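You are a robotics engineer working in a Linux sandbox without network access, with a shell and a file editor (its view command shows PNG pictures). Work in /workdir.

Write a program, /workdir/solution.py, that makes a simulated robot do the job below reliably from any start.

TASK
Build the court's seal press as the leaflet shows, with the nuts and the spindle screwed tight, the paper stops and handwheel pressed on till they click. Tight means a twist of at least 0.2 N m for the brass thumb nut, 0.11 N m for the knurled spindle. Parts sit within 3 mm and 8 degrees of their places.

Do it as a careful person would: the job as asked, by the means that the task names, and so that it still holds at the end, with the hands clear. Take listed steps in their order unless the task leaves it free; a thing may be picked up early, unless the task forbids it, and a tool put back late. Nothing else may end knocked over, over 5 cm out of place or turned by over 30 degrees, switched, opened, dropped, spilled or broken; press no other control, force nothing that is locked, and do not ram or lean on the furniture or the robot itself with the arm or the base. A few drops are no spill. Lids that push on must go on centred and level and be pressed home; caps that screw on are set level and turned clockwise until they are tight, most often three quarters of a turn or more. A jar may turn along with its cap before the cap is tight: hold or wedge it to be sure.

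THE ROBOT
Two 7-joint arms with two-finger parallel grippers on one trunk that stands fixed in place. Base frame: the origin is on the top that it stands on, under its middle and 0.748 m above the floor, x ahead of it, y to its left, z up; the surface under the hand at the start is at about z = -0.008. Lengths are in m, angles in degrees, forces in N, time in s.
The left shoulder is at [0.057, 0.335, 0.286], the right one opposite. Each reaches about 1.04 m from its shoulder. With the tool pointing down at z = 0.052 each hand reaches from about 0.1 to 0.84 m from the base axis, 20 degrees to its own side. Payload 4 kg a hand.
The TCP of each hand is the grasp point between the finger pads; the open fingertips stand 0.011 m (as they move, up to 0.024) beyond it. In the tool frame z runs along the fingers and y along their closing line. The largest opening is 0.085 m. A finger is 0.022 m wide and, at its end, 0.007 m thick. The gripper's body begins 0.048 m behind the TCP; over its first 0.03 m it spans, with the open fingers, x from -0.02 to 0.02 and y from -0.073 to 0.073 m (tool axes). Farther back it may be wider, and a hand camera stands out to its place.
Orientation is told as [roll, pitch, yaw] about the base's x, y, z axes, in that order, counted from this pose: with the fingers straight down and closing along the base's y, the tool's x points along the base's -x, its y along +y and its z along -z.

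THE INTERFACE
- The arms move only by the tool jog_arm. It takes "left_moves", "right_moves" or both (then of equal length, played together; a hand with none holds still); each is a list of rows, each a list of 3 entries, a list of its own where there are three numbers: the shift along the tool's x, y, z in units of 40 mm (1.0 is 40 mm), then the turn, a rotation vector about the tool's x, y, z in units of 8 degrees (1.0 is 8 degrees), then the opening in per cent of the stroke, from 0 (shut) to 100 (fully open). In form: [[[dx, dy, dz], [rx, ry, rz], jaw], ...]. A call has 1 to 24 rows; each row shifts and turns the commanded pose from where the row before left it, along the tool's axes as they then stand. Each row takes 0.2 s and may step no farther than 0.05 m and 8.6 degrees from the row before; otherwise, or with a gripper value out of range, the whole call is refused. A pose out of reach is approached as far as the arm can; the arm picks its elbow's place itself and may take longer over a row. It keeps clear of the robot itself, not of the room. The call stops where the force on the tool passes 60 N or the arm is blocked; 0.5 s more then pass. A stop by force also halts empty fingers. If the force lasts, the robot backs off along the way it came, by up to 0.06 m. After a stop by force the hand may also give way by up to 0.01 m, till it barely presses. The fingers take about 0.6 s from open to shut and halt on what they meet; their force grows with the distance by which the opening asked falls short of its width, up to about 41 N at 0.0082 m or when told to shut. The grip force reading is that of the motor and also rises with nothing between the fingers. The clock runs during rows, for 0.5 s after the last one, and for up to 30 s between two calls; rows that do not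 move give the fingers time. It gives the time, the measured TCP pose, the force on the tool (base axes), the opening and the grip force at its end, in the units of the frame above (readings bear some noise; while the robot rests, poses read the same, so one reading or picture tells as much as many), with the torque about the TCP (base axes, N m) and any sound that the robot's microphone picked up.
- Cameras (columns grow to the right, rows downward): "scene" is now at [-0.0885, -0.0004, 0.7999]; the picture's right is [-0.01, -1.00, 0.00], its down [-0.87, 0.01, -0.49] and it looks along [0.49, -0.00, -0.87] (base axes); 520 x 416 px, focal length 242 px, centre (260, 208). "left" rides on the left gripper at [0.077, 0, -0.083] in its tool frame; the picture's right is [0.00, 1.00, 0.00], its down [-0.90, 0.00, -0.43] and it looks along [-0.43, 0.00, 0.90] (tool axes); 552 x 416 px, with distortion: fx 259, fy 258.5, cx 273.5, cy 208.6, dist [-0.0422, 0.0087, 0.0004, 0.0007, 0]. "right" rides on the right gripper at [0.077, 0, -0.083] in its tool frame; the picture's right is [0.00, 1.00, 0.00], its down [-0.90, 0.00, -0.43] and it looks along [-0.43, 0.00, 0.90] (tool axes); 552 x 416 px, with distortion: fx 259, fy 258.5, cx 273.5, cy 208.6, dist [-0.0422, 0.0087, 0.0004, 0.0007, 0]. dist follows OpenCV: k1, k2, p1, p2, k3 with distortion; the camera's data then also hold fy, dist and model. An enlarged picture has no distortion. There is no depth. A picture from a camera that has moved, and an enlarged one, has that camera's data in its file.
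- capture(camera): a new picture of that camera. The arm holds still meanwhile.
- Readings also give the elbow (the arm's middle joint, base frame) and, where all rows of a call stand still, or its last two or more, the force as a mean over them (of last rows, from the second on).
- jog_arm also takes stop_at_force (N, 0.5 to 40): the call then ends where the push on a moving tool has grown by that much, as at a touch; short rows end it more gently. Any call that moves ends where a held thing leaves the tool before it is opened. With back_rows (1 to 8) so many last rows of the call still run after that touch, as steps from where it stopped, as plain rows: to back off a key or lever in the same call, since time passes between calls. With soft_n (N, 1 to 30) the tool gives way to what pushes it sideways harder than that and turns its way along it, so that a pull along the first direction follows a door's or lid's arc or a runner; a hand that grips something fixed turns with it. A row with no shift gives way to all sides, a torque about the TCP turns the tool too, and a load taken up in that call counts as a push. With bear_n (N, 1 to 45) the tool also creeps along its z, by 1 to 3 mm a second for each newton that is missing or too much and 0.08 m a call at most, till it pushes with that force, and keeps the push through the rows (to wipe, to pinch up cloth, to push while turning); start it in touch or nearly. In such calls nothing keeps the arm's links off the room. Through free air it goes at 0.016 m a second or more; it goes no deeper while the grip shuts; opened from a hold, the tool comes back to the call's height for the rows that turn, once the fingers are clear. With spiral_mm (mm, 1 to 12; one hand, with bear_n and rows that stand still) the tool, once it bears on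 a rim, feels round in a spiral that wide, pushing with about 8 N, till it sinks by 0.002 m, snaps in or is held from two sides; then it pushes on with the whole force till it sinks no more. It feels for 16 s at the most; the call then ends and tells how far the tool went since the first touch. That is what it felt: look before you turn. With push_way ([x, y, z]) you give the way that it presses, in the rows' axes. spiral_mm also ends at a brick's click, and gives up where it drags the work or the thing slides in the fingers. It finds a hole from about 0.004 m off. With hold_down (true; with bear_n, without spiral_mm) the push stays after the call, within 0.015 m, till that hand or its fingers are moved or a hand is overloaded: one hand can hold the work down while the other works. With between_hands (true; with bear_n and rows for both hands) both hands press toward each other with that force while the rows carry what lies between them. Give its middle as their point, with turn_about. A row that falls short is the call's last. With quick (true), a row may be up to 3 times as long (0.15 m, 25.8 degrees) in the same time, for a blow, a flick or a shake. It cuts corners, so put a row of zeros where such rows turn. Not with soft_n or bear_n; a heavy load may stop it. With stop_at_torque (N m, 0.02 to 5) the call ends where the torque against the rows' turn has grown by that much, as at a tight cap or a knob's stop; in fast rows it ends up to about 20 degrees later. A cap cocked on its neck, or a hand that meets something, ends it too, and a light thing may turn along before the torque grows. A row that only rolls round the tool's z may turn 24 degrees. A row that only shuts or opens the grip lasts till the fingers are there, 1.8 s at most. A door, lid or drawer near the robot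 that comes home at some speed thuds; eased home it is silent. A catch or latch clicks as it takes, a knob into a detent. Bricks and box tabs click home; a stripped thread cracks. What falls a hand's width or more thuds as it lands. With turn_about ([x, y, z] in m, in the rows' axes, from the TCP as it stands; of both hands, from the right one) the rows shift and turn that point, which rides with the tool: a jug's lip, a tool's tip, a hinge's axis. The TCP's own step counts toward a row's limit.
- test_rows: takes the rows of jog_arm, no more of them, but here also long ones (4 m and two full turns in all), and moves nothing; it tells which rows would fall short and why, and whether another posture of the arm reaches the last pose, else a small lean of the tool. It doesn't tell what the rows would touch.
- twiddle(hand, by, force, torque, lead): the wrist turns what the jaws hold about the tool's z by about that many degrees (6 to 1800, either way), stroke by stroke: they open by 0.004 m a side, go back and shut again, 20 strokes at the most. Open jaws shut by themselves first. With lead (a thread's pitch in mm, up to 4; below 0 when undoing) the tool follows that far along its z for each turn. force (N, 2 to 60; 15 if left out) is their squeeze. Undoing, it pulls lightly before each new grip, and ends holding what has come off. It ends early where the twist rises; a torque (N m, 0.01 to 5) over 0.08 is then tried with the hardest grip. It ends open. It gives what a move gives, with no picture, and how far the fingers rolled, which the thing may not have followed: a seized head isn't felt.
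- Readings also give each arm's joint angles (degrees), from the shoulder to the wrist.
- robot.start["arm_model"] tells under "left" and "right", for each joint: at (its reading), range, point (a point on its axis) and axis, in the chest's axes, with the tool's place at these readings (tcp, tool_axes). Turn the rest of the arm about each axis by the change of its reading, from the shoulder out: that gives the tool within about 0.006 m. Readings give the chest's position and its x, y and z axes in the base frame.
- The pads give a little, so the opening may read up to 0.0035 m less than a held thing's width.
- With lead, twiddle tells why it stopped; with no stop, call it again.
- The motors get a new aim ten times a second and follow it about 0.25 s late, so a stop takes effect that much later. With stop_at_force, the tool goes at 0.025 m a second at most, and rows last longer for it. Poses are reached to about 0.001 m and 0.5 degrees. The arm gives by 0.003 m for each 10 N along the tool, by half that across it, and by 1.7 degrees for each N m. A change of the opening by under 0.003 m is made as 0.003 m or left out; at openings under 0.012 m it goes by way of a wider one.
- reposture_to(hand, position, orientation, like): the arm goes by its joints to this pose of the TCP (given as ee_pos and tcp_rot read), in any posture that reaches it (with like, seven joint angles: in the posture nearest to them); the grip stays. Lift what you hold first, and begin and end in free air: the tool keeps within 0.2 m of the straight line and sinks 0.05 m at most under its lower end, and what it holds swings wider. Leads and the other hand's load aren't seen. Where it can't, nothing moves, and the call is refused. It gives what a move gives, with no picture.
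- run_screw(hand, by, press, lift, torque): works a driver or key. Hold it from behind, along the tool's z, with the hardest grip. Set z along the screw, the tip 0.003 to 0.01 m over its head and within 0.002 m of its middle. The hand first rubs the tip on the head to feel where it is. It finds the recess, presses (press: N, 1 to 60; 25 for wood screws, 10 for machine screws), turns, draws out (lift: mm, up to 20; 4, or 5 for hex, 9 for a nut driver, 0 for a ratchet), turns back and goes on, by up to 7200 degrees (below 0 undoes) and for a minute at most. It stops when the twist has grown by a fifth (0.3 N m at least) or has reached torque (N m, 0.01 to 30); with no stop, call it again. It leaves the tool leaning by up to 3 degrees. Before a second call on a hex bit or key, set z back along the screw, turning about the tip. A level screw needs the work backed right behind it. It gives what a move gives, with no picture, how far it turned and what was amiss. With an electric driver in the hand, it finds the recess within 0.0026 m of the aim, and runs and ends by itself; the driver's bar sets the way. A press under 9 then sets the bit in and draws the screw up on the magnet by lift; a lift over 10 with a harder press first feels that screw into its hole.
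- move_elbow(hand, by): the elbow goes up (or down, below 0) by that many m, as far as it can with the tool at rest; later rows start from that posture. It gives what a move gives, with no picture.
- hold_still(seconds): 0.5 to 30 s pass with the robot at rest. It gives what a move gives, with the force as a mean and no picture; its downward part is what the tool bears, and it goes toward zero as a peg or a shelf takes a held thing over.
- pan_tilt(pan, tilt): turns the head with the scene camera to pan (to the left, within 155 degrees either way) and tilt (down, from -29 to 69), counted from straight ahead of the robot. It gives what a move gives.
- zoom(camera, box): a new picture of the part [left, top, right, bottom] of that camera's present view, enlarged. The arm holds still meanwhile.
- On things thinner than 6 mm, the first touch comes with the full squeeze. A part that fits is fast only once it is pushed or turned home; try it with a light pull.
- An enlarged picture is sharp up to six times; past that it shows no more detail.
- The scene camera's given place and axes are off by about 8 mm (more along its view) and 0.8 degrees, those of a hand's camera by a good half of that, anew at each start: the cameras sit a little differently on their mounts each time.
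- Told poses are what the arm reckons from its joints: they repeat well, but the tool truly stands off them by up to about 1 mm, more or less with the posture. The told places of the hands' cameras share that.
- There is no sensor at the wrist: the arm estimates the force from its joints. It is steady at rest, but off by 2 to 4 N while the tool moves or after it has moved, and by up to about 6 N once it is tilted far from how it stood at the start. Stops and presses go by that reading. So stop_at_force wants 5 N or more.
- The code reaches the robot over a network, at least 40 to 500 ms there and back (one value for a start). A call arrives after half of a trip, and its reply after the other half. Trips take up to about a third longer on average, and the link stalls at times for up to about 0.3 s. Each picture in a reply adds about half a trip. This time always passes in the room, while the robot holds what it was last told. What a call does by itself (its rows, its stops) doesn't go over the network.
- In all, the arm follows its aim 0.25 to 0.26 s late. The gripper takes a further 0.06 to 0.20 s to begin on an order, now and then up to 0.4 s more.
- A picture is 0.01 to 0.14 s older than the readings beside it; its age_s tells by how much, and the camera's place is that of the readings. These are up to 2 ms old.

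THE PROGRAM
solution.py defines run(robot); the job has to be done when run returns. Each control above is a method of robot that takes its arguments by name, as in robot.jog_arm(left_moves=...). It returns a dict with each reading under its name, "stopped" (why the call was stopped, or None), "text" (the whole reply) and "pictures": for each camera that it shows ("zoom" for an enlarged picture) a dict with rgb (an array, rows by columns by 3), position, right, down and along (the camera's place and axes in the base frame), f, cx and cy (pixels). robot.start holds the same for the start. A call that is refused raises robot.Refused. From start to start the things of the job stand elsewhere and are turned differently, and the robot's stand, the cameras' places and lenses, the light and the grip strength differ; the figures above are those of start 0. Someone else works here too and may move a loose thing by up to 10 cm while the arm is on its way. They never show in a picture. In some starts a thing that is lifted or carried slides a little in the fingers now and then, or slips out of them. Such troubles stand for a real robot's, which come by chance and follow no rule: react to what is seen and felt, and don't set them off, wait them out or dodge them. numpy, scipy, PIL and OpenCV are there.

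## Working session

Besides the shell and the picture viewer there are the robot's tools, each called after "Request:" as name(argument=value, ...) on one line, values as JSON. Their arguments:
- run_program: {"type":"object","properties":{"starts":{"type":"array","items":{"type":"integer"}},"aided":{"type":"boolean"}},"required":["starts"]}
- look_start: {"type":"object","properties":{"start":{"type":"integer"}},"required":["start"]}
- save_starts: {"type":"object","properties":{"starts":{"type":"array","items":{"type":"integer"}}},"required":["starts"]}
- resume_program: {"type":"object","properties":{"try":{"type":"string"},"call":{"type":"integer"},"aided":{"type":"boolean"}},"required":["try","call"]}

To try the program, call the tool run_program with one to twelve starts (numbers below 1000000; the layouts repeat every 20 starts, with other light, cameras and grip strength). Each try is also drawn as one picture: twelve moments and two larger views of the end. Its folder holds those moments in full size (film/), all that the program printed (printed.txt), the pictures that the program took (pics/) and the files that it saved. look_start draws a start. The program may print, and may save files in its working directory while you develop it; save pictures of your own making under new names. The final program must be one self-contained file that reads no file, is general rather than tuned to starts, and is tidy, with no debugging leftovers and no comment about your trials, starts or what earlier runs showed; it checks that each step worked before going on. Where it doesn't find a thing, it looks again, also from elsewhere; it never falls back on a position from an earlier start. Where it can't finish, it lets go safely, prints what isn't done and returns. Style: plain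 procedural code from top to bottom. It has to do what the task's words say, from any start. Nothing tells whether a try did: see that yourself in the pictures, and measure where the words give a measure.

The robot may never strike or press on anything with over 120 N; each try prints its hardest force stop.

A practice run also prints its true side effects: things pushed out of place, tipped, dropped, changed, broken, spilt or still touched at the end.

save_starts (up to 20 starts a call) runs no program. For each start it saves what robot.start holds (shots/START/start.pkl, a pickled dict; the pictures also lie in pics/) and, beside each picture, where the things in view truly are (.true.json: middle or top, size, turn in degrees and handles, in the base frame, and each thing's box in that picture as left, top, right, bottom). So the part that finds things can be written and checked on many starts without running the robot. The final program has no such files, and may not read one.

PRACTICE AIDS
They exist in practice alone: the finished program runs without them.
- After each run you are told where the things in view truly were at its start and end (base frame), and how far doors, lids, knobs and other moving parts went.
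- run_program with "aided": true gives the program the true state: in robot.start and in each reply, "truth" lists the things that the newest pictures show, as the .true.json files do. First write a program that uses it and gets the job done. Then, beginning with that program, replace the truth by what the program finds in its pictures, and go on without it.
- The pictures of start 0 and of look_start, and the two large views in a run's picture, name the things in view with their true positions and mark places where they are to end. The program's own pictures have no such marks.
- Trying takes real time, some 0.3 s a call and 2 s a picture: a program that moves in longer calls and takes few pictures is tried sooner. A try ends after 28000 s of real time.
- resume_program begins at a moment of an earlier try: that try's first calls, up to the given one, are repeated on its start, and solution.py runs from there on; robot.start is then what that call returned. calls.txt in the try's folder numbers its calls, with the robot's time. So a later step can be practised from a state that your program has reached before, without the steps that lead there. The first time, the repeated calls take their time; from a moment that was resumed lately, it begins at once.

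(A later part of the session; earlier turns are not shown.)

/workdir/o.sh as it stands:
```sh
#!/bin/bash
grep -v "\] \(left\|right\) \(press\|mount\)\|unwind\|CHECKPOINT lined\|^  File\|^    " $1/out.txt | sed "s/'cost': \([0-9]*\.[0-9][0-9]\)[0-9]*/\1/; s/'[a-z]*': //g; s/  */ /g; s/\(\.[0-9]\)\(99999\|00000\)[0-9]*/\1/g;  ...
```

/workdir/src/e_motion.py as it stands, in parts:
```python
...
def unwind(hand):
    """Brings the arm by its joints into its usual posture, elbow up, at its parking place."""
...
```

Request:
run_program(starts=[21,22,24,27,28,30,34,36], aided=true)

```text
start 21: the program ran to its end; ended at 2078 s after 972 calls; force stops 0; side effects: none; picture: runs/022_start21/film.png
truly, at the start (base frame, m): red counter die middle [0.252, 0.169, 0.007], turned -96.0 degrees; brass seal die middle [0.38, -0.064, 0.023], turned 100.0 degrees; steel guide bar middle [0.425, 0.18, 0.013], turned -96.0 degrees; green bridge middle [0.383, -0.197, 0.016], turned -96.0 degrees; long black pillar middle [0.36, 0.231, 0.019], turned 11.0 degrees; short brass pillar middle [0.353, 0.095, 0.013], turned -5.0 degrees; long black pillar middle [0.376, -0.294, 0.019], turned 34.0 degrees; short brass pillar middle [0.221, -0.312, 0.013], turned -153.0 degrees; brass thumb nut middle [0.34, 0.329, 0.008], turned 96.0 degrees; brass thumb nut middle [0.432, -0.263, 0.0], turned 129.0 degrees; white paper stop middle [0.25, -0.257, 0.007], turned -148.0 degrees; knurled spindle middle [0.316, 0.222, 0.014], turned 96.0 degrees; black handwheel middle [0.303, -0.143, 0.008], turned -96.0 degrees; seal press leaflet middle [0.552, -0.025, 0.123], turned -96.0 degrees; seal press base middle [0.299, 0.003, 0.054], turned -96.0 degrees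; seal press board middle [0.314, 0.002, 0.009], turned -96.0 degrees
truly, at the end (base frame, m): red counter die middle [0.3, 0.003, 0.022], turned -102.0 degrees; brass seal die middle [0.3, 0.003, 0.051], turned 109.0 degrees; steel guide bar middle [0.299, 0.003, 0.056], turned -97.0 degrees; green bridge middle [0.3, 0.004, 0.092], turned -96.0 degrees; long black pillar middle [0.305, 0.055, 0.034], turned -25.0 degrees; short brass pillar middle [0.305, 0.055, 0.072], turned 33.0 degrees; long black pillar middle [0.294, -0.048, 0.034], turned 87.0 degrees; short brass pillar middle [0.294, -0.048, 0.072], turned -78.0 degrees; brass thumb nut middle [0.305, 0.055, 0.103], turned 33.0 degrees; brass thumb nut middle [0.294, -0.049, 0.103], turned 142.0 degrees; white paper stop middle [0.33, -0.026, 0.021], turned 149.0 degrees; knurled spindle middle [0.3, 0.004, 0.099], turned -169.0 degrees; black handwheel middle [0.3, 0.004, 0.121], turned -88.0 degrees

start 22: the program ran to its end; ended at 253 s after 103 calls; force stops 0; side effects: sp stop0 is still touched; picture: runs/022_start22/film.png
truly, at the start (base frame, m): red counter die middle [0.351, 0.148, 0.012], turned -33.0 degrees; brass seal die middle [0.422, -0.114, 0.029], turned -155.0 degrees; steel guide bar middle [0.462, 0.109, 0.018], turned -97.0 degrees; green bridge middle [0.418, -0.268, 0.022], turned -97.0 degrees; long black pillar middle [0.328, 0.219, 0.024], turned 32.0 degrees; short brass pillar middle [0.387, 0.094, 0.018], turned 84.0 degrees; long black pillar middle [0.4, -0.397, 0.024], turned -176.0 degrees; short brass pillar middle [0.474, -0.343, 0.005], turned -96.0 degrees; brass thumb nut middle [0.371, 0.259, 0.013], turned -68.0 degrees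; white paper stop middle [0.363, 0.214, 0.013], turned -150.0 degrees; brass thumb nut middle [0.345, -0.363, 0.013], turned 53.0 degrees; white paper stop middle [0.364, -0.458, 0.003], turned -100.0 degrees; knurled spindle middle [0.38, 0.044, 0.019], turned 159.0 degrees; black handwheel middle [0.277, -0.209, 0.014], turned -119.0 degrees; seal press leaflet middle [0.589, -0.097, 0.129], turned -97.0 degrees; seal press base middle [0.336, -0.068, 0.059], turned -97.0 degrees
truly, at the end (base frame, m): red counter die middle [0.351, 0.148, 0.012], turned -33.0 degrees; brass seal die middle [0.422, -0.114, 0.029], turned -155.0 degrees; steel guide bar middle [0.462, 0.109, 0.018], turned -97.0 degrees; green bridge middle [0.418, -0.269, 0.022], turned -97.0 degrees; long black pillar middle [0.328, 0.219, 0.024], turned 32.0 degrees; short brass pillar middle [0.387, 0.094, 0.018], turned 84.0 degrees; long black pillar middle [0.4, -0.397, 0.024], turned -176.0 degrees; short brass pillar middle [0.474, -0.343, 0.005], turned -96.0 degrees; brass thumb nut middle [0.371, 0.259, 0.013], turned -68.0 degrees; white paper stop middle [0.448, 0.386, 0.311], turned 150.0 degrees; brass thumb nut middle [0.345, -0.363, 0.013], turned 53.0 degrees; white paper stop middle [0.371, -0.046, 0.026], turned 33.0 degrees; knurled spindle middle [0.38, 0.044, 0.019], turned 159.0 degrees; black handwheel middle [0.277, -0.209, 0.014], turned -119.0 degrees; seal press leaflet middle [0.589, -0.097, 0.129], turned -97.0 degrees

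start 24: the program ran to its end; ended at 274 s after 119 calls; force stops 0; side effects: sp stop1 is still touched; picture: runs/022_start24/film.png
truly, at the start (base frame, m): red counter die middle [0.216, 0.213, 0.013], turned 160.0 degrees; brass seal die middle [0.177, -0.092, 0.029], turned -91.0 degrees; steel guide bar middle [0.355, 0.254, 0.019], turned -91.0 degrees; green bridge middle [0.333, -0.004, 0.014], turned -94.0 degrees; long black pillar middle [0.317, 0.31, 0.025], turned -42.0 degrees; short brass pillar middle [0.27, 0.165, 0.019], turned 91.0 degrees; long black pillar middle [0.311, -0.211, 0.025], turned 26.0 degrees; short brass pillar middle [0.349, -0.248, 0.019], turned 132.0 degrees; brass thumb nut middle [0.399, 0.306, 0.014], turned -15.0 degrees; white paper stop middle [0.236, 0.381, 0.013], turned 10.0 degrees; brass thumb nut middle [0.238, -0.188, 0.014], turned 86.0 degrees; white paper stop middle [0.218, -0.247, 0.013], turned -159.0 degrees; knurled spindle middle [0.273, 0.237, 0.02], turned -39.0 degrees; black handwheel middle [0.262, -0.079, 0.014], turned -91.0 degrees; seal press leaflet middle [0.5, 0.06, 0.129], turned -91.0 degrees; seal press base middle [0.246, 0.066, 0.06], turned -91.0 degrees
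truly, at the end (base frame, m): red counter die middle [0.216, 0.213, 0.013], turned 160.0 degrees; brass seal die middle [0.177, -0.092, 0.029], turned -91.0 degrees; steel guide bar middle [0.355, 0.254, 0.019], turned -91.0 degrees; green bridge middle [0.333, -0.004, 0.014], turned -94.0 degrees; long black pillar middle [0.317, 0.31, 0.025], turned -42.0 degrees; short brass pillar middle [0.27, 0.165, 0.019], turned 91.0 degrees; long black pillar middle [0.311, -0.211, 0.025], turned 26.0 degrees; short brass pillar middle [0.349, -0.248, 0.019], turned 132.0 degrees; brass thumb nut middle [0.399, 0.306, 0.014], turned -15.0 degrees; white paper stop middle [0.279, 0.092, 0.027], turned -77.0 degrees; brass thumb nut middle [0.238, -0.188, 0.014], turned 86.0 degrees; white paper stop middle [0.45, -0.385, 0.303], turned -168.0 degrees; knurled spindle middle [0.271, 0.235, 0.019], turned -127.0 degrees; black handwheel middle [0.262, -0.079, 0.014], turned -91.0 degrees; seal press leaflet middle [0.5, 0.06, 0.129], turned -91.0 degrees

start 27: the program ran to its end; ended at 274 s after 134 calls; force stops 0; side effects: sp stop1 is still touched; picture: runs/022_start27/film.png
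truly, at the start (base frame, m): red counter die middle [0.462, 0.06, 0.015], turned 87.0 degrees; brass seal die middle [0.455, -0.041, 0.031], turned -157.0 degrees; steel guide bar middle [0.427, 0.212, 0.021], turned -84.0 degrees; green bridge middle [0.466, -0.166, 0.024], turned -84.0 degrees; long black pillar middle [0.361, 0.252, 0.027], turned -52.0 degrees; short brass pillar middle [0.416, 0.047, 0.021], turned 86.0 degrees; long black pillar middle [0.355, -0.344, 0.008], turned -2.0 degrees; short brass pillar middle [0.451, -0.269, 0.021], turned -164.0 degrees; brass thumb nut middle [0.414, 0.307, 0.016], turned -62.0 degrees; white paper stop middle [0.363, 0.289, 0.015], turned 56.0 degrees; brass thumb nut middle [0.35, -0.271, 0.016], turned 42.0 degrees; white paper stop middle [0.43, -0.26, 0.015], turned -159.0 degrees; knurled spindle middle [0.405, -0.139, 0.022], turned -132.0 degrees; black handwheel middle [0.298, -0.123, 0.017], turned 167.0 degrees; seal press leaflet middle [0.596, 0.038, 0.131], turned -84.0 degrees; seal press base middle [0.342, 0.012, 0.062], turned -84.0 degrees
truly, at the end (base frame, m): red counter die middle [0.462, 0.06, 0.015], turned 87.0 degrees; brass seal die middle [0.455, -0.041, 0.031], turned -157.0 degrees; steel guide bar middle [0.427, 0.212, 0.021], turned -84.0 degrees; green bridge middle [0.466, -0.166, 0.024], turned -84.0 degrees; long black pillar middle [0.361, 0.252, 0.027], turned -52.0 degrees; short brass pillar middle [0.416, 0.047, 0.021], turned 86.0 degrees; long black pillar middle [0.355, -0.344, 0.008], turned -2.0 degrees; short brass pillar middle [0.451, -0.269, 0.021], turned -164.0 degrees; brass thumb nut middle [0.414, 0.307, 0.016], turned -62.0 degrees; white paper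 stop middle [0.372, 0.041, 0.029], turned 176.0 degrees; brass thumb nut middle [0.35, -0.271, 0.016], turned 42.0 degrees; white paper stop middle [0.449, 0.386, 0.299], turned 69.0 degrees; knurled spindle middle [0.405, -0.139, 0.022], turned -132.0 degrees; black handwheel middle [0.298, -0.123, 0.017], turned 167.0 degrees; seal press leaflet middle [0.596, 0.038, 0.131], turned -84.0 degrees

start 28: the program ran to its end; ended at 1360 s after 693 calls; force stops 0; side effects: none; picture: runs/022_start28/film.png
truly, at the start (base frame, m): red counter die middle [0.217, 0.164, 0.015], turned 112.0 degrees; brass seal die middle [0.172, -0.156, 0.032], turned 76.0 degrees; steel guide bar middle [0.357, 0.181, 0.021], turned -90.0 degrees; green bridge middle [0.357, -0.199, 0.025], turned -90.0 degrees; long black pillar middle [0.295, 0.264, 0.027], turned 118.0 degrees; short brass pillar middle [0.356, 0.071, 0.021], turned -171.0 degrees; long black pillar middle [0.303, -0.241, 0.027], turned -69.0 degrees; short brass pillar middle [0.254, -0.249, 0.021], turned 147.0 degrees; brass thumb nut middle [0.237, 0.271, 0.016], turned 57.0 degrees; white paper stop middle [0.331, 0.273, 0.016], turned -31.0 degrees; brass thumb nut middle [0.194, -0.269, 0.016], turned 4.0 degrees; knurled spindle middle [0.304, 0.174, 0.022], turned 140.0 degrees; black handwheel middle [0.272, -0.154, 0.017], turned -90.0 degrees; seal press leaflet middle [0.507, -0.009, 0.132], turned -90.0 degrees; seal press base middle [0.252, -0.009, 0.063], turned -90.0 degrees; seal press board middle [0.267, -0.009, 0.017], turned -90.0 degrees
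truly, at the end (base frame, m): red counter die middle [0.217, 0.164, 0.015], turned 112.0 degrees; brass seal die middle [0.172, -0.156, 0.032], turned 76.0 degrees; steel guide bar middle [0.357, 0.181, 0.021], turned -90.0 degrees; green bridge middle [0.357, -0.199, 0.025], turned -90.0 degrees; long black pillar middle [0.295, 0.264, 0.027], turned 118.0 degrees; short brass pillar middle [0.356, 0.071, 0.021], turned -171.0 degrees; long black pillar middle [0.303, -0.241, 0.027], turned -69.0 degrees; short brass pillar middle [0.254, -0.249, 0.021], turned 147.0 degrees; brass thumb nut middle [0.237, 0.271, 0.016], turned 57.0 degrees; white paper stop middle [0.285, 0.017, 0.029], turned -153.0 degrees; brass thumb nut middle [0.194, -0.269, 0.016], turned 4.0 degrees; white paper stop middle [0.291, -0.015, 0.032], turned -168.0 degrees; knurled spindle middle [0.297, 0.166, 0.022], turned -131.0 degrees; black handwheel middle [0.272, -0.154, 0.017], turned -90.0 degrees

start 30: the program ran to its end; ended at 1900 s after 787 calls; force stops 0; side effects: none; picture: runs/022_start30/film.png
truly, at the start (base frame, m): red counter die middle [0.393, -0.154, 0.011], turned -116.0 degrees; brass seal die middle [0.255, -0.226, 0.028], turned 2.0 degrees; steel guide bar middle [0.442, 0.08, 0.017], turned -97.0 degrees; green bridge middle [0.397, -0.297, 0.021], turned -97.0 degrees; long black pillar middle [0.428, 0.193, 0.023], turned -101.0 degrees; short brass pillar middle [0.257, 0.027, 0.017], turned 128.0 degrees; long black pillar middle [0.21, -0.413, 0.023], turned 99.0 degrees; short brass pillar middle [0.374, -0.462, 0.005], turned -5.0 degrees; brass thumb nut middle [0.505, 0.148, 0.007], turned -50.0 degrees; brass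 thumb nut middle [0.295, -0.423, 0.012], turned -146.0 degrees; white paper stop middle [0.415, -0.391, 0.012], turned 120.0 degrees; knurled spindle middle [0.386, 0.077, 0.018], turned 175.0 degrees; black handwheel middle [0.318, -0.242, 0.013], turned -97.0 degrees; seal press leaflet middle [0.568, -0.126, 0.128], turned -97.0 degrees; seal press base middle [0.315, -0.096, 0.059], turned -97.0 degrees; seal press board middle [0.33, -0.097, 0.013], turned -97.0 degrees
truly, at the end (base frame, m): red counter die middle [0.315, -0.095, 0.027], turned -64.0 degrees; brass seal die middle [0.315, -0.097, 0.056], turned 26.0 degrees; steel guide bar middle [0.315, -0.096, 0.061], turned -97.0 degrees; green bridge middle [0.314, -0.096, 0.097], turned -97.0 degrees; long black pillar middle [0.321, -0.044, 0.039], turned -139.0 degrees; short brass pillar middle [0.321, -0.044, 0.077], turned 137.0 degrees; long black pillar middle [0.308, -0.147, 0.039], turned -8.0 degrees; short brass pillar middle [0.308, -0.147, 0.077], turned -168.0 degrees; brass thumb nut middle [0.308, -0.147, 0.108], turned 103.0 degrees; white paper stop middle [0.351, -0.074, 0.026], turned -35.0 degrees; brass thumb nut middle [0.321, -0.044, 0.108], turned 17.0 degrees; white paper stop middle [0.344, -0.125, 0.026], turned -103.0 degrees; knurled spindle middle [0.314, -0.096, 0.104], turned -60.0 degrees; black handwheel middle [0.314, -0.096, 0.126], turned -104.0 degrees; seal press leaflet middle [0.568, -0.126, 0.128], turned -97.0 degrees; seal press base middle [0.315, -0.096, 0.059], turned -97.0 degrees

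start 34: the program ran to its end; ended at 1927 s after 732 calls; force stops 0; side effects: none; picture: runs/022_start34/film.png
truly, at the start (base frame, m): red counter die middle [0.238, 0.11, 0.015], turned 100.0 degrees; brass seal die middle [0.327, -0.16, 0.031], turned -40.0 degrees; steel guide bar middle [0.408, 0.211, 0.021], turned -83.0 degrees; green bridge middle [0.454, -0.166, 0.024], turned -83.0 degrees; long black pillar middle [0.175, 0.323, 0.027], turned -48.0 degrees; short brass pillar middle [0.304, 0.163, 0.021], turned 85.0 degrees; long black pillar middle [0.458, -0.27, 0.027], turned -58.0 degrees; short brass pillar middle [0.382, -0.224, 0.021], turned 88.0 degrees; brass thumb nut middle [0.377, 0.326, 0.016], turned 80.0 degrees; white paper stop middle [0.301, 0.353, 0.005], turned 62.0 degrees; brass thumb nut middle [0.342, -0.26, 0.016], turned 57.0 degrees; white paper stop middle [0.41, -0.317, 0.012], turned -128.0 degrees; knurled spindle middle [0.419, 0.105, 0.022], turned 167.0 degrees; black handwheel middle [0.444, -0.045, 0.016], turned -105.0 degrees; seal press leaflet middle [0.579, 0.041, 0.131], turned -83.0 degrees; seal press base middle [0.327, 0.01, 0.062], turned -83.0 degrees
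truly, at the end (base frame, m): red counter die middle [0.327, 0.01, 0.03], turned 124.0 degrees; brass seal die middle [0.327, 0.01, 0.059], turned -18.0 degrees; steel guide bar middle [0.328, 0.01, 0.064], turned -83.0 degrees; green bridge middle [0.327, 0.011, 0.1], turned -83.0 degrees; long black pillar middle [0.334, -0.042, 0.042], turned 24.0 degrees; short brass pillar middle [0.321, 0.062, 0.08], turned 48.0 degrees; short brass pillar middle [0.333, -0.042, 0.08], turned 125.0 degrees; brass thumb nut middle [0.333, -0.042, 0.111], turned 10.0 degrees; white paper stop middle [0.363, -0.012, 0.029], turned 108.0 degrees; brass thumb nut middle [0.321, 0.062, 0.111], turned 85.0 degrees; knurled spindle middle [0.327, 0.011, 0.107], turned -78.0 degrees; black handwheel middle [0.327, 0.011, 0.129], turned -83.0 degrees; seal press leaflet middle [0.579, 0.041, 0.131], turned -83.0 degrees

start 36: the program ran to its end; ended at 132 s after 60 calls; force stops 0; side effects: sp stop1 is still touched; picture: runs/022_start36/film.png
truly, at the start (base frame, m): red counter die middle [0.381, 0.019, 0.008], turned -85.0 degrees; brass seal die middle [0.236, -0.129, 0.024], turned 85.0 degrees; steel guide bar middle [0.39, 0.159, 0.014], turned -94.0 degrees; green bridge middle [0.364, -0.19, 0.017], turned 103.0 degrees; long black pillar middle [0.346, 0.214, 0.02], turned -148.0 degrees; short brass pillar middle [0.261, 0.191, 0.014], turned 68.0 degrees; long black pillar middle [0.15, -0.275, 0.02], turned 48.0 degrees; short brass pillar middle [0.43, -0.307, 0.001], turned 89.0 degrees; brass thumb nut middle [0.26, 0.289, 0.009], turned 7.0 degrees; white paper stop middle [0.37, 0.25, 0.008], turned -7.0 degrees; brass thumb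 nut middle [0.238, -0.331, 0.009], turned -131.0 degrees; white paper stop middle [0.163, -0.372, -0.002], turned -35.0 degrees; knurled spindle middle [0.346, 0.127, 0.015], turned -102.0 degrees; black handwheel middle [0.365, -0.077, 0.009], turned 179.0 degrees; seal press leaflet middle [0.526, -0.042, 0.124], turned -94.0 degrees; seal press base middle [0.272, -0.023, 0.055], turned -94.0 degrees
truly, at the end (base frame, m): red counter die middle [0.381, 0.019, 0.008], turned -85.0 degrees; brass seal die middle [0.236, -0.129, 0.024], turned 85.0 degrees; steel guide bar middle [0.39, 0.159, 0.014], turned -94.0 degrees; green bridge middle [0.364, -0.19, 0.017], turned 103.0 degrees; long black pillar middle [0.346, 0.214, 0.02], turned -148.0 degrees; short brass pillar middle [0.261, 0.191, 0.014], turned 68.0 degrees; long black pillar middle [0.15, -0.275, 0.02], turned 48.0 degrees; short brass pillar middle [0.43, -0.307, 0.001], turned 89.0 degrees; brass thumb nut middle [0.26, 0.289, 0.009], turned 7.0 degrees; white paper stop middle [0.37, 0.25, 0.008], turned -7.0 degrees; brass thumb nut middle [0.238, -0.331, 0.009], turned -131.0 degrees; white paper stop middle [0.456, -0.382, 0.31], turned -150.0 degrees; knurled spindle middle [0.346, 0.127, 0.015], turned -102.0 degrees; black handwheel middle [0.365, -0.077, 0.009], turned 179.0 degrees; seal press leaflet middle [0.526, -0.042, 0.124], turned -94.0 degrees
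```

```bash
cd /workdir; cat > f.sh <<'E'
#!/bin/bash
# troubles of runs
for d in "$@"; do echo "== $d"; grep -h "Trying\|Giving\|While\|Error\|Not fitted\|is built\|pushed\|unwind.*xx" $d/out.txt | sed 's/; the commanded.*//; s/Trying the //; s/ again//; s/fell short: stopped in row [0-9]* ([a-z ]*)//; s/  */ /g' | cut -c1-130; done
E
chmod +x f.sh; ./f.sh runs/022*; grep -A14 Traceback runs/022_start22/out.txt | tail -8
```

```text
== runs/022_start21
[164 287s] seal die: the seal die is not where it was seen.
[321 543s] brass pillar: the left hand fell short: out of reach.
[335 564s] brass pillar: the left hand fell short: out of reach.
[358 605s] brass pillar: the left hand : the held thing left the tool
[370 625s] brass pillar: the left hand fell short: out of reach.
[392 664s] brass pillar: the left hand : the held thing left the tool
[519 1016s] thumb nut: the right hand : the held thing left the tool
[575 1105s] thumb nut: the thumb nut cannot be turned upright.
[630 1189s] thumb nut: the thumb nut cannot be turned upright.
[686 1284s] thumb nut: the thumb nut cannot be turned upright.
[741 1380s] thumb nut: the thumb nut cannot be turned upright.
[797 1479s] thumb nut: the thumb nut cannot be turned upright.
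[966 2066s] pushed 20 [ 0.34 0.21 -3.01] [-0.9 0.3 0.2] False
[968 2071s] pushed 30 [-0.66 0.21 -3.91] [-0.8 0.5 0.6] True
[972 2078s] The seal press is built.
== runs/022_start22
[102 245s] paper stop: there is no room to put the paper stop down.
[102 245s] paper stop: there is no room to put the paper stop down.
[102 245s] paper stop: there is no room to put the paper stop down.
[102 245s] paper stop: there is no room to put the paper stop down.
[102 245s] paper stop: there is no room to put the paper stop down.
[102 245s] paper stop: there is no room to put the paper stop down.
[102 245s] paper stop: there is no room to put the paper stop down.
[102 245s] paper stop: there is no room to put the paper stop down.
[102 245s] paper stop: there is no room to put the paper stop down.
[102 245s] paper stop: there is no room to put the paper stop down.
[102 245s] paper stop: there is no room to put the paper stop down.
[102 245s] paper stop: there is no room to put the paper stop down.
[102 245s] Giving up: the paper stop could not be fitted.
[102 245s] While standing clear: there is no room to put the paper stop down.
[103 252s] Not fitted: paper stop, counter die, seal die, black pillar, black pillar, guide bar, brass pillar, brass pillar, bridg
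== runs/022_start24
[114 251s] paper stop: the left hand fell short: out of reach.
[118 267s] paper stop: there is no room to put the paper stop down.
[118 267s] paper stop: there is no room to put the paper stop down.
[118 267s] paper stop: there is no room to put the paper stop down.
[118 267s] paper stop: there is no room to put the paper stop down.
[118 267s] paper stop: there is no room to put the paper stop down.
[118 267s] paper stop: there is no room to put the paper stop down.
[118 267s] paper stop: there is no room to put the paper stop down.
[118 267s] paper stop: there is no room to put the paper stop down.
[118 267s] paper stop: there is no room to put the paper stop down.
[118 267s] paper stop: there is no room to put the paper stop down.
[118 267s] paper stop: there is no room to put the paper stop down.
[118 267s] Giving up: the paper stop could not be fitted.
[118 267s] While standing clear: there is no room to put the paper stop down.
[119 274s] Not fitted: paper stop, counter die, seal die, black pillar, black pillar, guide bar, brass pillar, brass pillar, bridg
== runs/022_start27
[129 254s] paper stop: the right hand fell short: out of reach.
[133 268s] paper stop: there is no room to put the paper stop down.
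[133 268s] paper stop: there is no room to put the paper stop down.
[133 268s] paper stop: there is no room to put the paper stop down.
[133 268s] paper stop: there is no room to put the paper stop down.
[133 268s] paper stop: there is no room to put the paper stop down.
[133 268s] paper stop: there is no room to put the paper stop down.
[133 268s] paper stop: there is no room to put the paper stop down.
[133 268s] paper stop: there is no room to put the paper stop down.
[133 268s] paper stop: there is no room to put the paper stop down.
[133 268s] paper stop: there is no room to put the paper stop down.
[133 268s] paper stop: there is no room to put the paper stop down.
[133 268s] Giving up: the paper stop could not be fitted.
[133 268s] While standing clear: there is no room to put the paper stop down.
[134 274s] Not fitted: paper stop, counter die, seal die, black pillar, black pillar, guide bar, brass pillar, brass pillar, bridg
== runs/022_start28
[61 148s] paper stop: the right hand : the held thing left the tool
[104 240s] paper stop: the paper stop is not on its seat.
[202 432s] paper stop: the paper stop is not where it was seen.
[261 545s] paper stop: the paper stop is not to be found.
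[318 654s] paper stop: the paper stop is not to be found.
[354 716s] paper stop: the left hand fell short: out of reach.
[403 816s] paper stop: the paper stop is not where it was seen.
[437 873s] paper stop: the left hand finds no clear way.
[498 1000s] paper stop: the paper stop is not to be found.
[529 1043s] paper stop: the left hand finds no clear way.
[560 1095s] paper stop: the left hand finds no clear way.
[593 1160s] paper stop: the left hand fell short: out of reach.
[657 1297s] paper stop: the paper stop is not to be found.
[689 1347s] paper stop: the right hand fell short: out of reach.
[689 1347s] Giving up: the paper stop could not be fitted.
[693 1360s] Not fitted: paper stop, counter die, seal die, black pillar, black pillar, guide bar, brass pillar, brass pillar, brid
== runs/022_start30
[94 191s] paper stop: the paper stop has moved.
[252 466s] black pillar: there is no room to fit the black pillar.
[521 1099s] thumb nut: the left hand fell short: out of reach.
[579 1210s] thumb nut: the thumb nut cannot be turned upright.
[621 1289s] thumb nut: the left hand fell short: out of reach.
[781 1888s] pushed 20 [ 0.56 0.35 -5.08] [-1.9 -0.5 0.8] False
[783 1893s] pushed 30 [-0.74 -1.15 -6.28] [-1.4 0. 1.1] True
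[787 1900s] The seal press is built.
== runs/022_start34
[103 230s] paper stop: the left hand : the held thing left the tool
[246 496s] black pillar: the right hand fell short: out of reach.
[260 526s] black pillar: the right hand fell short: out of reach.
[276 560s] black pillar: the right hand fell short: out of reach.
[292 596s] black pillar: the right hand fell short: out of reach.
[302 613s] black pillar: the right hand fell short: out of reach.
[316 642s] black pillar: the right hand finds no clear way.
[328 680s] black pillar: the right hand fell short: out of reach.
[342 714s] black pillar: the right hand fell short: out of reach.
[357 745s] black pillar: the right hand fell short: out of reach.
[390 817s] black pillar: there is no room to fit the black pillar.
[724 1908s] pushed 20 [ 0.21 0.38 -3.66] [ 1.4 -2.4 3.4] False
[726 1913s] pushed 30 [-0.19 0.38 -3.46] [ 2.1 -2.7 3. ] False
[728 1919s] pushed 40 [-0.19 -0.22 -4.96] [ 2.5 -3.3 2.2] True
[732 1927s] The seal press is built.
== runs/022_start36
[59 125s] paper stop: there is no room to put the paper stop down.
[59 125s] paper stop: there is no room to put the paper stop down.
[59 125s] paper stop: there is no room to put the paper stop down.
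[59 125s] paper stop: there is no room to put the paper stop down.
[59 125s] paper stop: there is no room to put the paper stop down.
[59 125s] paper stop: there is no room to put the paper stop down.
[59 125s] paper stop: there is no room to put the paper stop down.
[59 125s] paper stop: there is no room to put the paper stop down.
[59 125s] paper stop: there is no room to put the paper stop down.
[59 125s] paper stop: there is no room to put the paper stop down.
[59 125s] paper stop: there is no room to put the paper stop down.
[59 125s] paper stop: there is no room to put the paper stop down.
[59 125s] Giving up: the paper stop could not be fitted.
[59 125s] While standing clear: there is no room to put the paper stop down.
[60 132s] Not fitted: paper stop, paper stop, counter die, seal die, black pillar, black pillar, guide bar, brass pillar, brass pi
```

```bash
cd /workdir && for s in 21 24 27 28 30 34; do echo == $s; grep -v "^   #" runs/022_start$s/log.txt | grep "jog_arm.*out of reach" | sed "s/ F\[.*sw=/ sw=/; s/hand out of reach, approached as far as the arm can//; s/t=[0-9.]* jog_arm//; s/(1 is at the shoulder)//; s/  */ /g" | cut -c1-330; done
```

```text
== 21
320 {'left_moves': 24} | l [ 213.3 -281.4 319.8] [-6.6, 15.7, 84.6] sw=7 q=[72, 33, -9, 62, 7, 69, 14] e=[136, 115, 639] >> left : row 8 (row 8: the arm would meet the other arm; short by 0.002 m and 8.0 degrees)
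321 {'left_moves': 10} | l [ 213.4 -281.4 319.4] [-6.6, 15.7, 84.6] sw=7 q=[72, 33, -9, 62, 7, 69, 14] e=[136, 114, 639] >> left : row 1 (row 1: the arm would meet the other arm; short by 0.002 m and 8.0 degrees)
334 {'left_moves': 24} | l [ 213.2 -280.8 320.5] [-6.4, 15.8, 85.0] sw=19 q=[63, 35, -27, 61, 20, 70, 6] e=[174, 120, 632] >> left : row 8 (row 8: the arm would meet the other arm; short by 0.002 m and 8.0 degrees)
335 {'left_moves': 10} | l [ 213.2 -280.8 320. ] [-6.4, 15.8, 85.1] sw=19 q=[63, 35, -27, 61, 20, 70, 6] e=[174, 119, 632] >> left : row 1 (row 1: the arm would meet the other arm; short by 0.002 m and 8.0 degrees)
370 {'left_moves': 19} | l [351.3 124.2 232.6] [0.9, 6.6, 136.0] sw=7 q=[3, 10, -35, 113, -175, -53, -176] e=[129, 333, 701] >> left : row 8 (row 8: joint 5, 7 at its end ; short by 0.007 m and 0.0 degrees)
== 24
113 {'left_moves': 24} | l [412.8 275.9 297.1] [10.3, 3.4, -177.9] sw=7 q=[-39, 8, -44, 103, 175, -66, 176] e=[98, 370, 703] >> left : row 18 (row 18: joint 5, 7 at its end ; short by 0.012 m and 4.0 degrees)
== 27
128 {'right_moves': 24} | r [ 413.8 -273.8 298. ] [-10.3, 3.6, 177.9] sw=7 q=[-38, 8, -43, 103, 175, -66, 175] e=[98, -369, 703] >> right : row 18 (row 18: joint 5, 7 at its end ; short by 0.013 m and 4.0 degrees)
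== 28
283 {'right_moves': 14} | r [331.3 -32.9 217.1] [-0.1, 0.1, -159.2] sw=56 q=[176, -46, 92, 104, 47, 79, -74] e=[360, -342, 581] >> right : row 11 (row 11: joint 1 at its end ; short by 0.027 m and 1.0 degrees)
290 {'right_moves': 7} | r [221.3 -51.3 211. ] [0.0, 0.2, -140.3] sw=39 q=[176, -32, 92, 118, 35, 65, -60] e=[275, -334, 647] >> right : row 3 (row 3: joint 1 at its end ; short by 0.017 m and 0.0 degrees)
353 {'left_moves': 24} | l [-22.1 75.6 321.8] [-6.4, -26.3, 16.8] sw=-8 q=[-26, -8, -149, 103, 18, 87, 39] e=[-2, 319, 702] >> left : row 21 (row 21: the arm would meet the robot's body; short by 0.03 m and 7.0 degrees)
354 {'left_moves': 5} | l [-21.8 75.6 320.5] [-6.5, -26.2, 16.9] sw=-8 q=[-26, -8, -149, 103, 18, 87, 39] e=[-2, 319, 702] >> left : row 1 (row 1: the arm would meet the robot's body; short by 0.042 m and 0.0 degrees)
592 {'left_moves': 24} | l [-21.9 88.3 321.3] [-14.3, -36.5, 26.2] sw=-59 q=[10, -43, -83, 102, -4, 87, 69] e=[-226, 392, 588] >> left : row 20 (row 20: the arm would meet the robot's body; short by 0.028 m and 7.0 degrees)
593 {'left_moves': 6} | l [-21.8 88.6 320. ] [-14.3, -36.3, 26.2] sw=-59 q=[10, -43, -83, 102, -4, 87, 69] e=[-226, 392, 588] >> left : row 1 (row 1: the arm would meet the robot's body; short by 0.038 m and 0.0 degrees)
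689 {'right_moves': 17} | r [ 22.6 -5. 320.1] [1.8, 31.4, -149.8] sw=5 q=[92, 5, -35, 109, 34, 77, -109] e=[65, -300, 706] >> right : row 7 (row 7: the arm would meet the robot's body; short by 0.03 m and 4.0 degrees)
== 30
521 {'left_moves': 16} | l [415.9 163.8 128.4] [-0.1, -0.2, 164.3] sw=-3 q=[31, 25, 8, 112, 175, -44, 175] e=[216, 243, 667] >> left : row 11 (row 11: joint 5, 7 at its end ; short by 0.001 m and 8.0 degrees)
621 {'left_moves': 22} | l [417. 166. 122.3] [0.0, 0.2, 146.3] sw=4 q=[19, 26, -8, 112, -175, -42, -176] e=[235, 276, 665] >> left : row 13 (row 13: joint 5, 7 at its end ; short by 0.001 m and 7.0 degrees)
== 34
246 {'right_moves': 7} | r [178.6 318.7 127.7] [-0.4, -2.9, 131.9] sw=-10 q=[84, 56, 14, 51, -15, 73, -120] e=[102, 15, 522] >> right : row 4 (row 4: the arm would meet the other arm; short by 0.006 m and 4.0 degrees)
248 {'right_moves': 7} | r [179. 318.6 129.4] [-0.5, -3.0, 131.8] sw=-10 q=[84, 55, 14, 51, -15, 73, -120] e=[102, 14, 524] >> right : row 1 (row 1: the arm would meet the other arm; short by 0.018 m and 0.0 degrees)
260 {'right_moves': 7} | r [178.6 318.3 127.7] [-0.3, -3.2, 131.9] sw=-22 q=[89, 56, 28, 52, -26, 74, -114] e=[74, 22, 515] >> right : row 4 (row 4: the arm would meet the other arm; short by 0.006 m and 4.0 degrees)
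262 {'right_moves': 7} | r [178.6 317.8 132.2] [-0.4, -3.2, 131.8] sw=-17 q=[87, 56, 22, 52, -22, 74, -116] e=[85, 18, 521] >> right : row 1 (row 1: the arm would meet the other arm; short by 0.014 m and 0.0 degrees)
275 {'right_moves': 6} | r [179.1 318.8 128.3] [0.1, -3.2, 136.1] sw=-27 q=[90, 58, 33, 51, -32, 77, -108] e=[65, 28, 507] >> right : row 3 (row 3: the arm would meet the other arm; short by 0.006 m and 3.0 degrees)
276 {'right_moves': 4} | r [178.9 320.4 120.2] [0.0, -2.6, 136.1] sw=-27 q=[90, 59, 33, 50, -31, 77, -108] e=[64, 32, 501] >> right : row 1 (row 1: the arm would meet the other arm; short by 0.008 m and 1.0 degrees)
278 {'right_moves': 7} | r [178.4 320.1 120.2] [0.0, -2.6, 136.1] sw=-22 q=[89, 58, 28, 50, -27, 75, -110] e=[74, 28, 506] >> right : row 1 (row 1: the arm would meet the other arm; short by 0.02 m and 0.0 degrees)
291 {'right_moves': 11} | r [175.6 318.3 124.8] [-0.9, -3.2, 132.9] sw=44 q=[63, 63, -48, 51, -139, -77, 34] e=[237, -3, 484] >> right : row 8 (row 8: the arm would meet the other arm; short by 0.006 m and 4.0 degrees)
292 {'right_moves': 4} | r [176.2 318.8 122.5] [-0.7, -2.8, 132.9] sw=44 q=[63, 63, -48, 50, -139, -78, 34] e=[235, -1, 481] >> right : row 1 (row 1: the arm would meet the other arm; short by 0.012 m and 2.0 degrees)
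294 {'right_moves': 7} | r [176.3 318.7 122.3] [-0.7, -2.8, 132.8] sw=44 q=[63, 63, -48, 51, -139, -78, 34] e=[236, -1, 481] >> right : row 1 (row 1: the arm would meet the other arm; short by 0.02 m and 0.0 degrees)
302 {'right_moves': 22} | r [213.7 244.3 130.6] [-1.7, 28.4, -64.5] sw=110 q=[30, 92, -112, 92, -88, -84, 175] e=[432, -133, 277] >> right : row 19 (row 19: joint 7 at its end ; short by 0.035 m and 5.0 degrees)
304 {'right_moves': 7} | r [215. 243.5 231. ] [-1.8, 28.5, -65.1] sw=119 q=[35, 87, -125, 85, -89, -97, 175] e=[414, -104, 315] >> right : row 6 (row 6: joint 7 at its end ; short by 0.011 m and 0.0 degrees)
328 {'right_moves': 11} | r [176.1 318.7 125.7] [-1.0, -3.2, 132.7] sw=45 q=[62, 63, -50, 51, -138, -77, 34] e=[239, -3, 482] >> right : row 8 (row 8: the arm would meet the other arm; short by 0.006 m and 4.0 degrees)
330 {'right_moves': 7} | r [176.1 318.5 125.3] [-0.9, -3.2, 132.7] sw=20 q=[71, 57, -22, 52, -163, -71, 45] e=[181, -1, 518] >> right : row 1 (row 1: the arm would meet the other arm; short by 0.019 m and 0.0 degrees)
342 {'right_moves': 16} | r [180.8 324.4 122.5] [-2.1, -1.2, -138.6] sw=62 q=[62, 70, -65, 44, -124, -87, 121] e=[255, 12, 436] >> right : row 13 (row 13: the arm would meet the other arm; short by 0.004 m and 5.0 degrees)
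344 {'right_moves': 7} | r [180.8 323.9 123.3] [-2.2, -1.2, -138.7] sw=41 q=[65, 64, -44, 45, -143, -81, 127] e=[224, 9, 474] >> right : row 1 (row 1: the arm would meet the other arm; short by 0.019 m and 0.0 degrees)
356 {'right_moves': 11} | r [177.2 318.9 125.6] [-0.9, -2.9, 132.6] sw=46 q=[62, 63, -50, 51, -137, -78, 33] e=[240, -2, 479] >> right : row 8 (row 8: the arm would meet the other arm; short by 0.005 m and 4.0 degrees)
357 {'right_moves': 4} | r [177.1 318.7 123.9] [-0.8, -2.9, 132.6] sw=46 q=[62, 64, -50, 51, -137, -78, 33] e=[240, -2, 478] >> right : row 1 (row 1: the arm would meet the other arm; short by 0.014 m and 2.0 degrees)
359 {'right_moves': 7} | r [177. 318.8 123.6] [-0.8, -2.9, 132.6] sw=44 q=[63, 63, -47, 51, -139, -77, 34] e=[235, -2, 483] >> right : row 1 (row 1: the arm would meet the other arm; short by 0.02 m and 0.0 degrees)
```

```bash
cd /workdir && ./o.sh runs/022_start21 | sed -n '/^\[50[0-9]/,/^\[57[0-9]/p' | grep -v "survey\|last look" | cut -c1-170; echo; ./o.sh runs/022_start28 | sed -n '/^\[7[0-9] /,/^\[12[0-9]/p' | grep -v "survey\|last look" | cut -c1-170
```

```text
[500 988s] CHECKPOINT thumb nut
[511 1000s] inspect right thumb nut 0.45 lean 23.5 moved [0.45 -0.02 0.84] settle [0. 0. -0.35] TRUE err [0. -0.6 -0.4] tilt 22
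[511 1000s] grasp {2.48, 'right', 'stand up', 26.5, 38.5} [0.38 0. -0.92 -0.61 0. 21.18] tilt 1
[518 1011s] hold 0.47 0.39 [0.54 -0.04 1.14 -0.03 0.62 -0.01] o 25.7 TRUE err [0.9 0.4 0.1] tilt 22
[519 1016s] short right [6.9 -20. 51.8 -4. 3.7 -15. ] stopped in row 16 (right hand): the held thing left the tool; the commanded pose is now the measured one
[519 1016s] Trying the thumb nut again: the right hand fell short: stopped in row 16 (right hand): the held thing left the tool; the commanded pose is now the measured on
[531 1030s] inspect right thumb nut 0.43 lean 179.0 moved [1.55 -1.67 -0.04] settle [0. 0. -0.14] TRUE err [0.2 -0.1 -1.1] tilt 180
[531 1030s] grasp {4.42, 'right', 'lay down', 26.5, 38.5} [0. 0. 1. 0. 0. 17.95] tilt 0
[538 1040s] hold 0.48 0.37 [-0.42 0. -0.11 0.03 -0.78 0. ] o 25.7 TRUE err [-0.6 0.4 -1.7] tilt 180
[547 1056s] inspect right thumb nut 0.43 lean 179.1 moved [0.74 0.41 -0.07] settle [0. 0. -0.07] TRUE err [0.8 -0.3 -1. ] tilt 180
[547 1056s] grasp {4.35, 'right', 'lay down', 26.5, 38.5} [-0. -0. 1. -0. 0. 17.95] tilt 0
[554 1067s] hold 0.53 0.45 [-0.49 0.05 -0.56 0.01 -0.99 0. ] o 25.7 TRUE err [-0.2 -0.1 -0.7] tilt 180
[563 1084s] inspect right thumb nut 0.41 lean 179.0 moved [0.22 0.06 -0.54] settle [0. 0. -0.54] TRUE err [-0.1 0.3 -1.5] tilt 180
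[563 1084s] grasp {4.35, 'right', 'lay down', 26.5, 38.5} [0. -0. 1. -0. 0. 17.95] tilt 0
[570 1094s] hold 0.52 0.44 [-0.25 0.07 -0.67 0.03 -1.47 0. ] o 25.7 TRUE err [0.1 -0.2 -0. ] tilt 180

[73 172s] inspect left paper stop 0.5 lean 90.0 moved [-0.48 -0.12 0.25] settle [0. 0. 0.25] TRUE err [0.4 0.7 -0.4] tilt 90
[73 172s] grasp {2.12, 'left', 'pass on', 6.0, 12.0} [-0.97 -0. 0.26 -20.52 0. 26.38] tilt 15
[80 185s] hold 0.32 0.17 [4.52 -0.21 9.64 -0.01 -0.53 -0.04] o 6.0 TRUE err [1. -1.2 -9.4] tilt 90
[80 185s] passing at [0.24 -0.91 -0.34 380. -180. 130. ] [-0.15 0.55 -0.82] 0.35
[83 196s] hold 0.41 0.24 [-0.59 -0.07 -0.49 -0.01 10.05 -0.02] o 6.0 TRUE err [0.5 -6.5 -5.6] tilt 35
[86 204s] passing 0.2 [-0.16 -0.16 -0.03 -0.05 0.2 0.2 ] TRUE err [0.3 -6.3 -5.6] tilt 35
[93 219s] hold 0.35 0.2 [0.46 0.45 10.01 -0.02 -8.03 -0. ] o 12.8 TRUE err [-0.7 1.5 -12.6] tilt 35
[97 229s] press right 0.73 [-0.04 -0.28 -0.09 0. -0. 0.15]
[98 229s] hold 0.31 0.17 [-0.43 0.29 -0.2 -0.01 -1.07 -0. ] o 12.8 TRUE err [-0.8 8.2 -8.6] tilt 17
[100 236s] short right [0.1 0.4 4.7 -0. 0.1 0.1] stopped in row 6 (right hand): the force on the tool changed by as much as was asked; the commanded pose now lies on the 
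[100 236s] slid -0.28 [0.3 0.8 1.1] False
[104 240s] seat paper stop 0.04 0.02 [0.05 0.22 -0.27 -0.16 -0.04 -0. ] TRUE err [-5.2 32.9 -3.4] tilt 90
[104 240s] Trying the paper stop again: the paper stop is not on its seat.
[107 249s] seat paper stop 0.03 0.01 [-0.14 0.11 2.81 -0.15 0.01 0. ] TRUE err [-5.4 32.8 -0.3] tilt 90
[118 267s] inspect left paper stop 0.5 lean 89.9 moved [-2.49 -2.52 0.04] settle [0. 0. 0.12] TRUE err [-0.2 1. -0.6] tilt 90
[118 267s] grasp {4.36, 'left', 'lay down', 13.0, 25.0} [0.99 0. -0.13 -0. 0. 20.04] tilt 8
```

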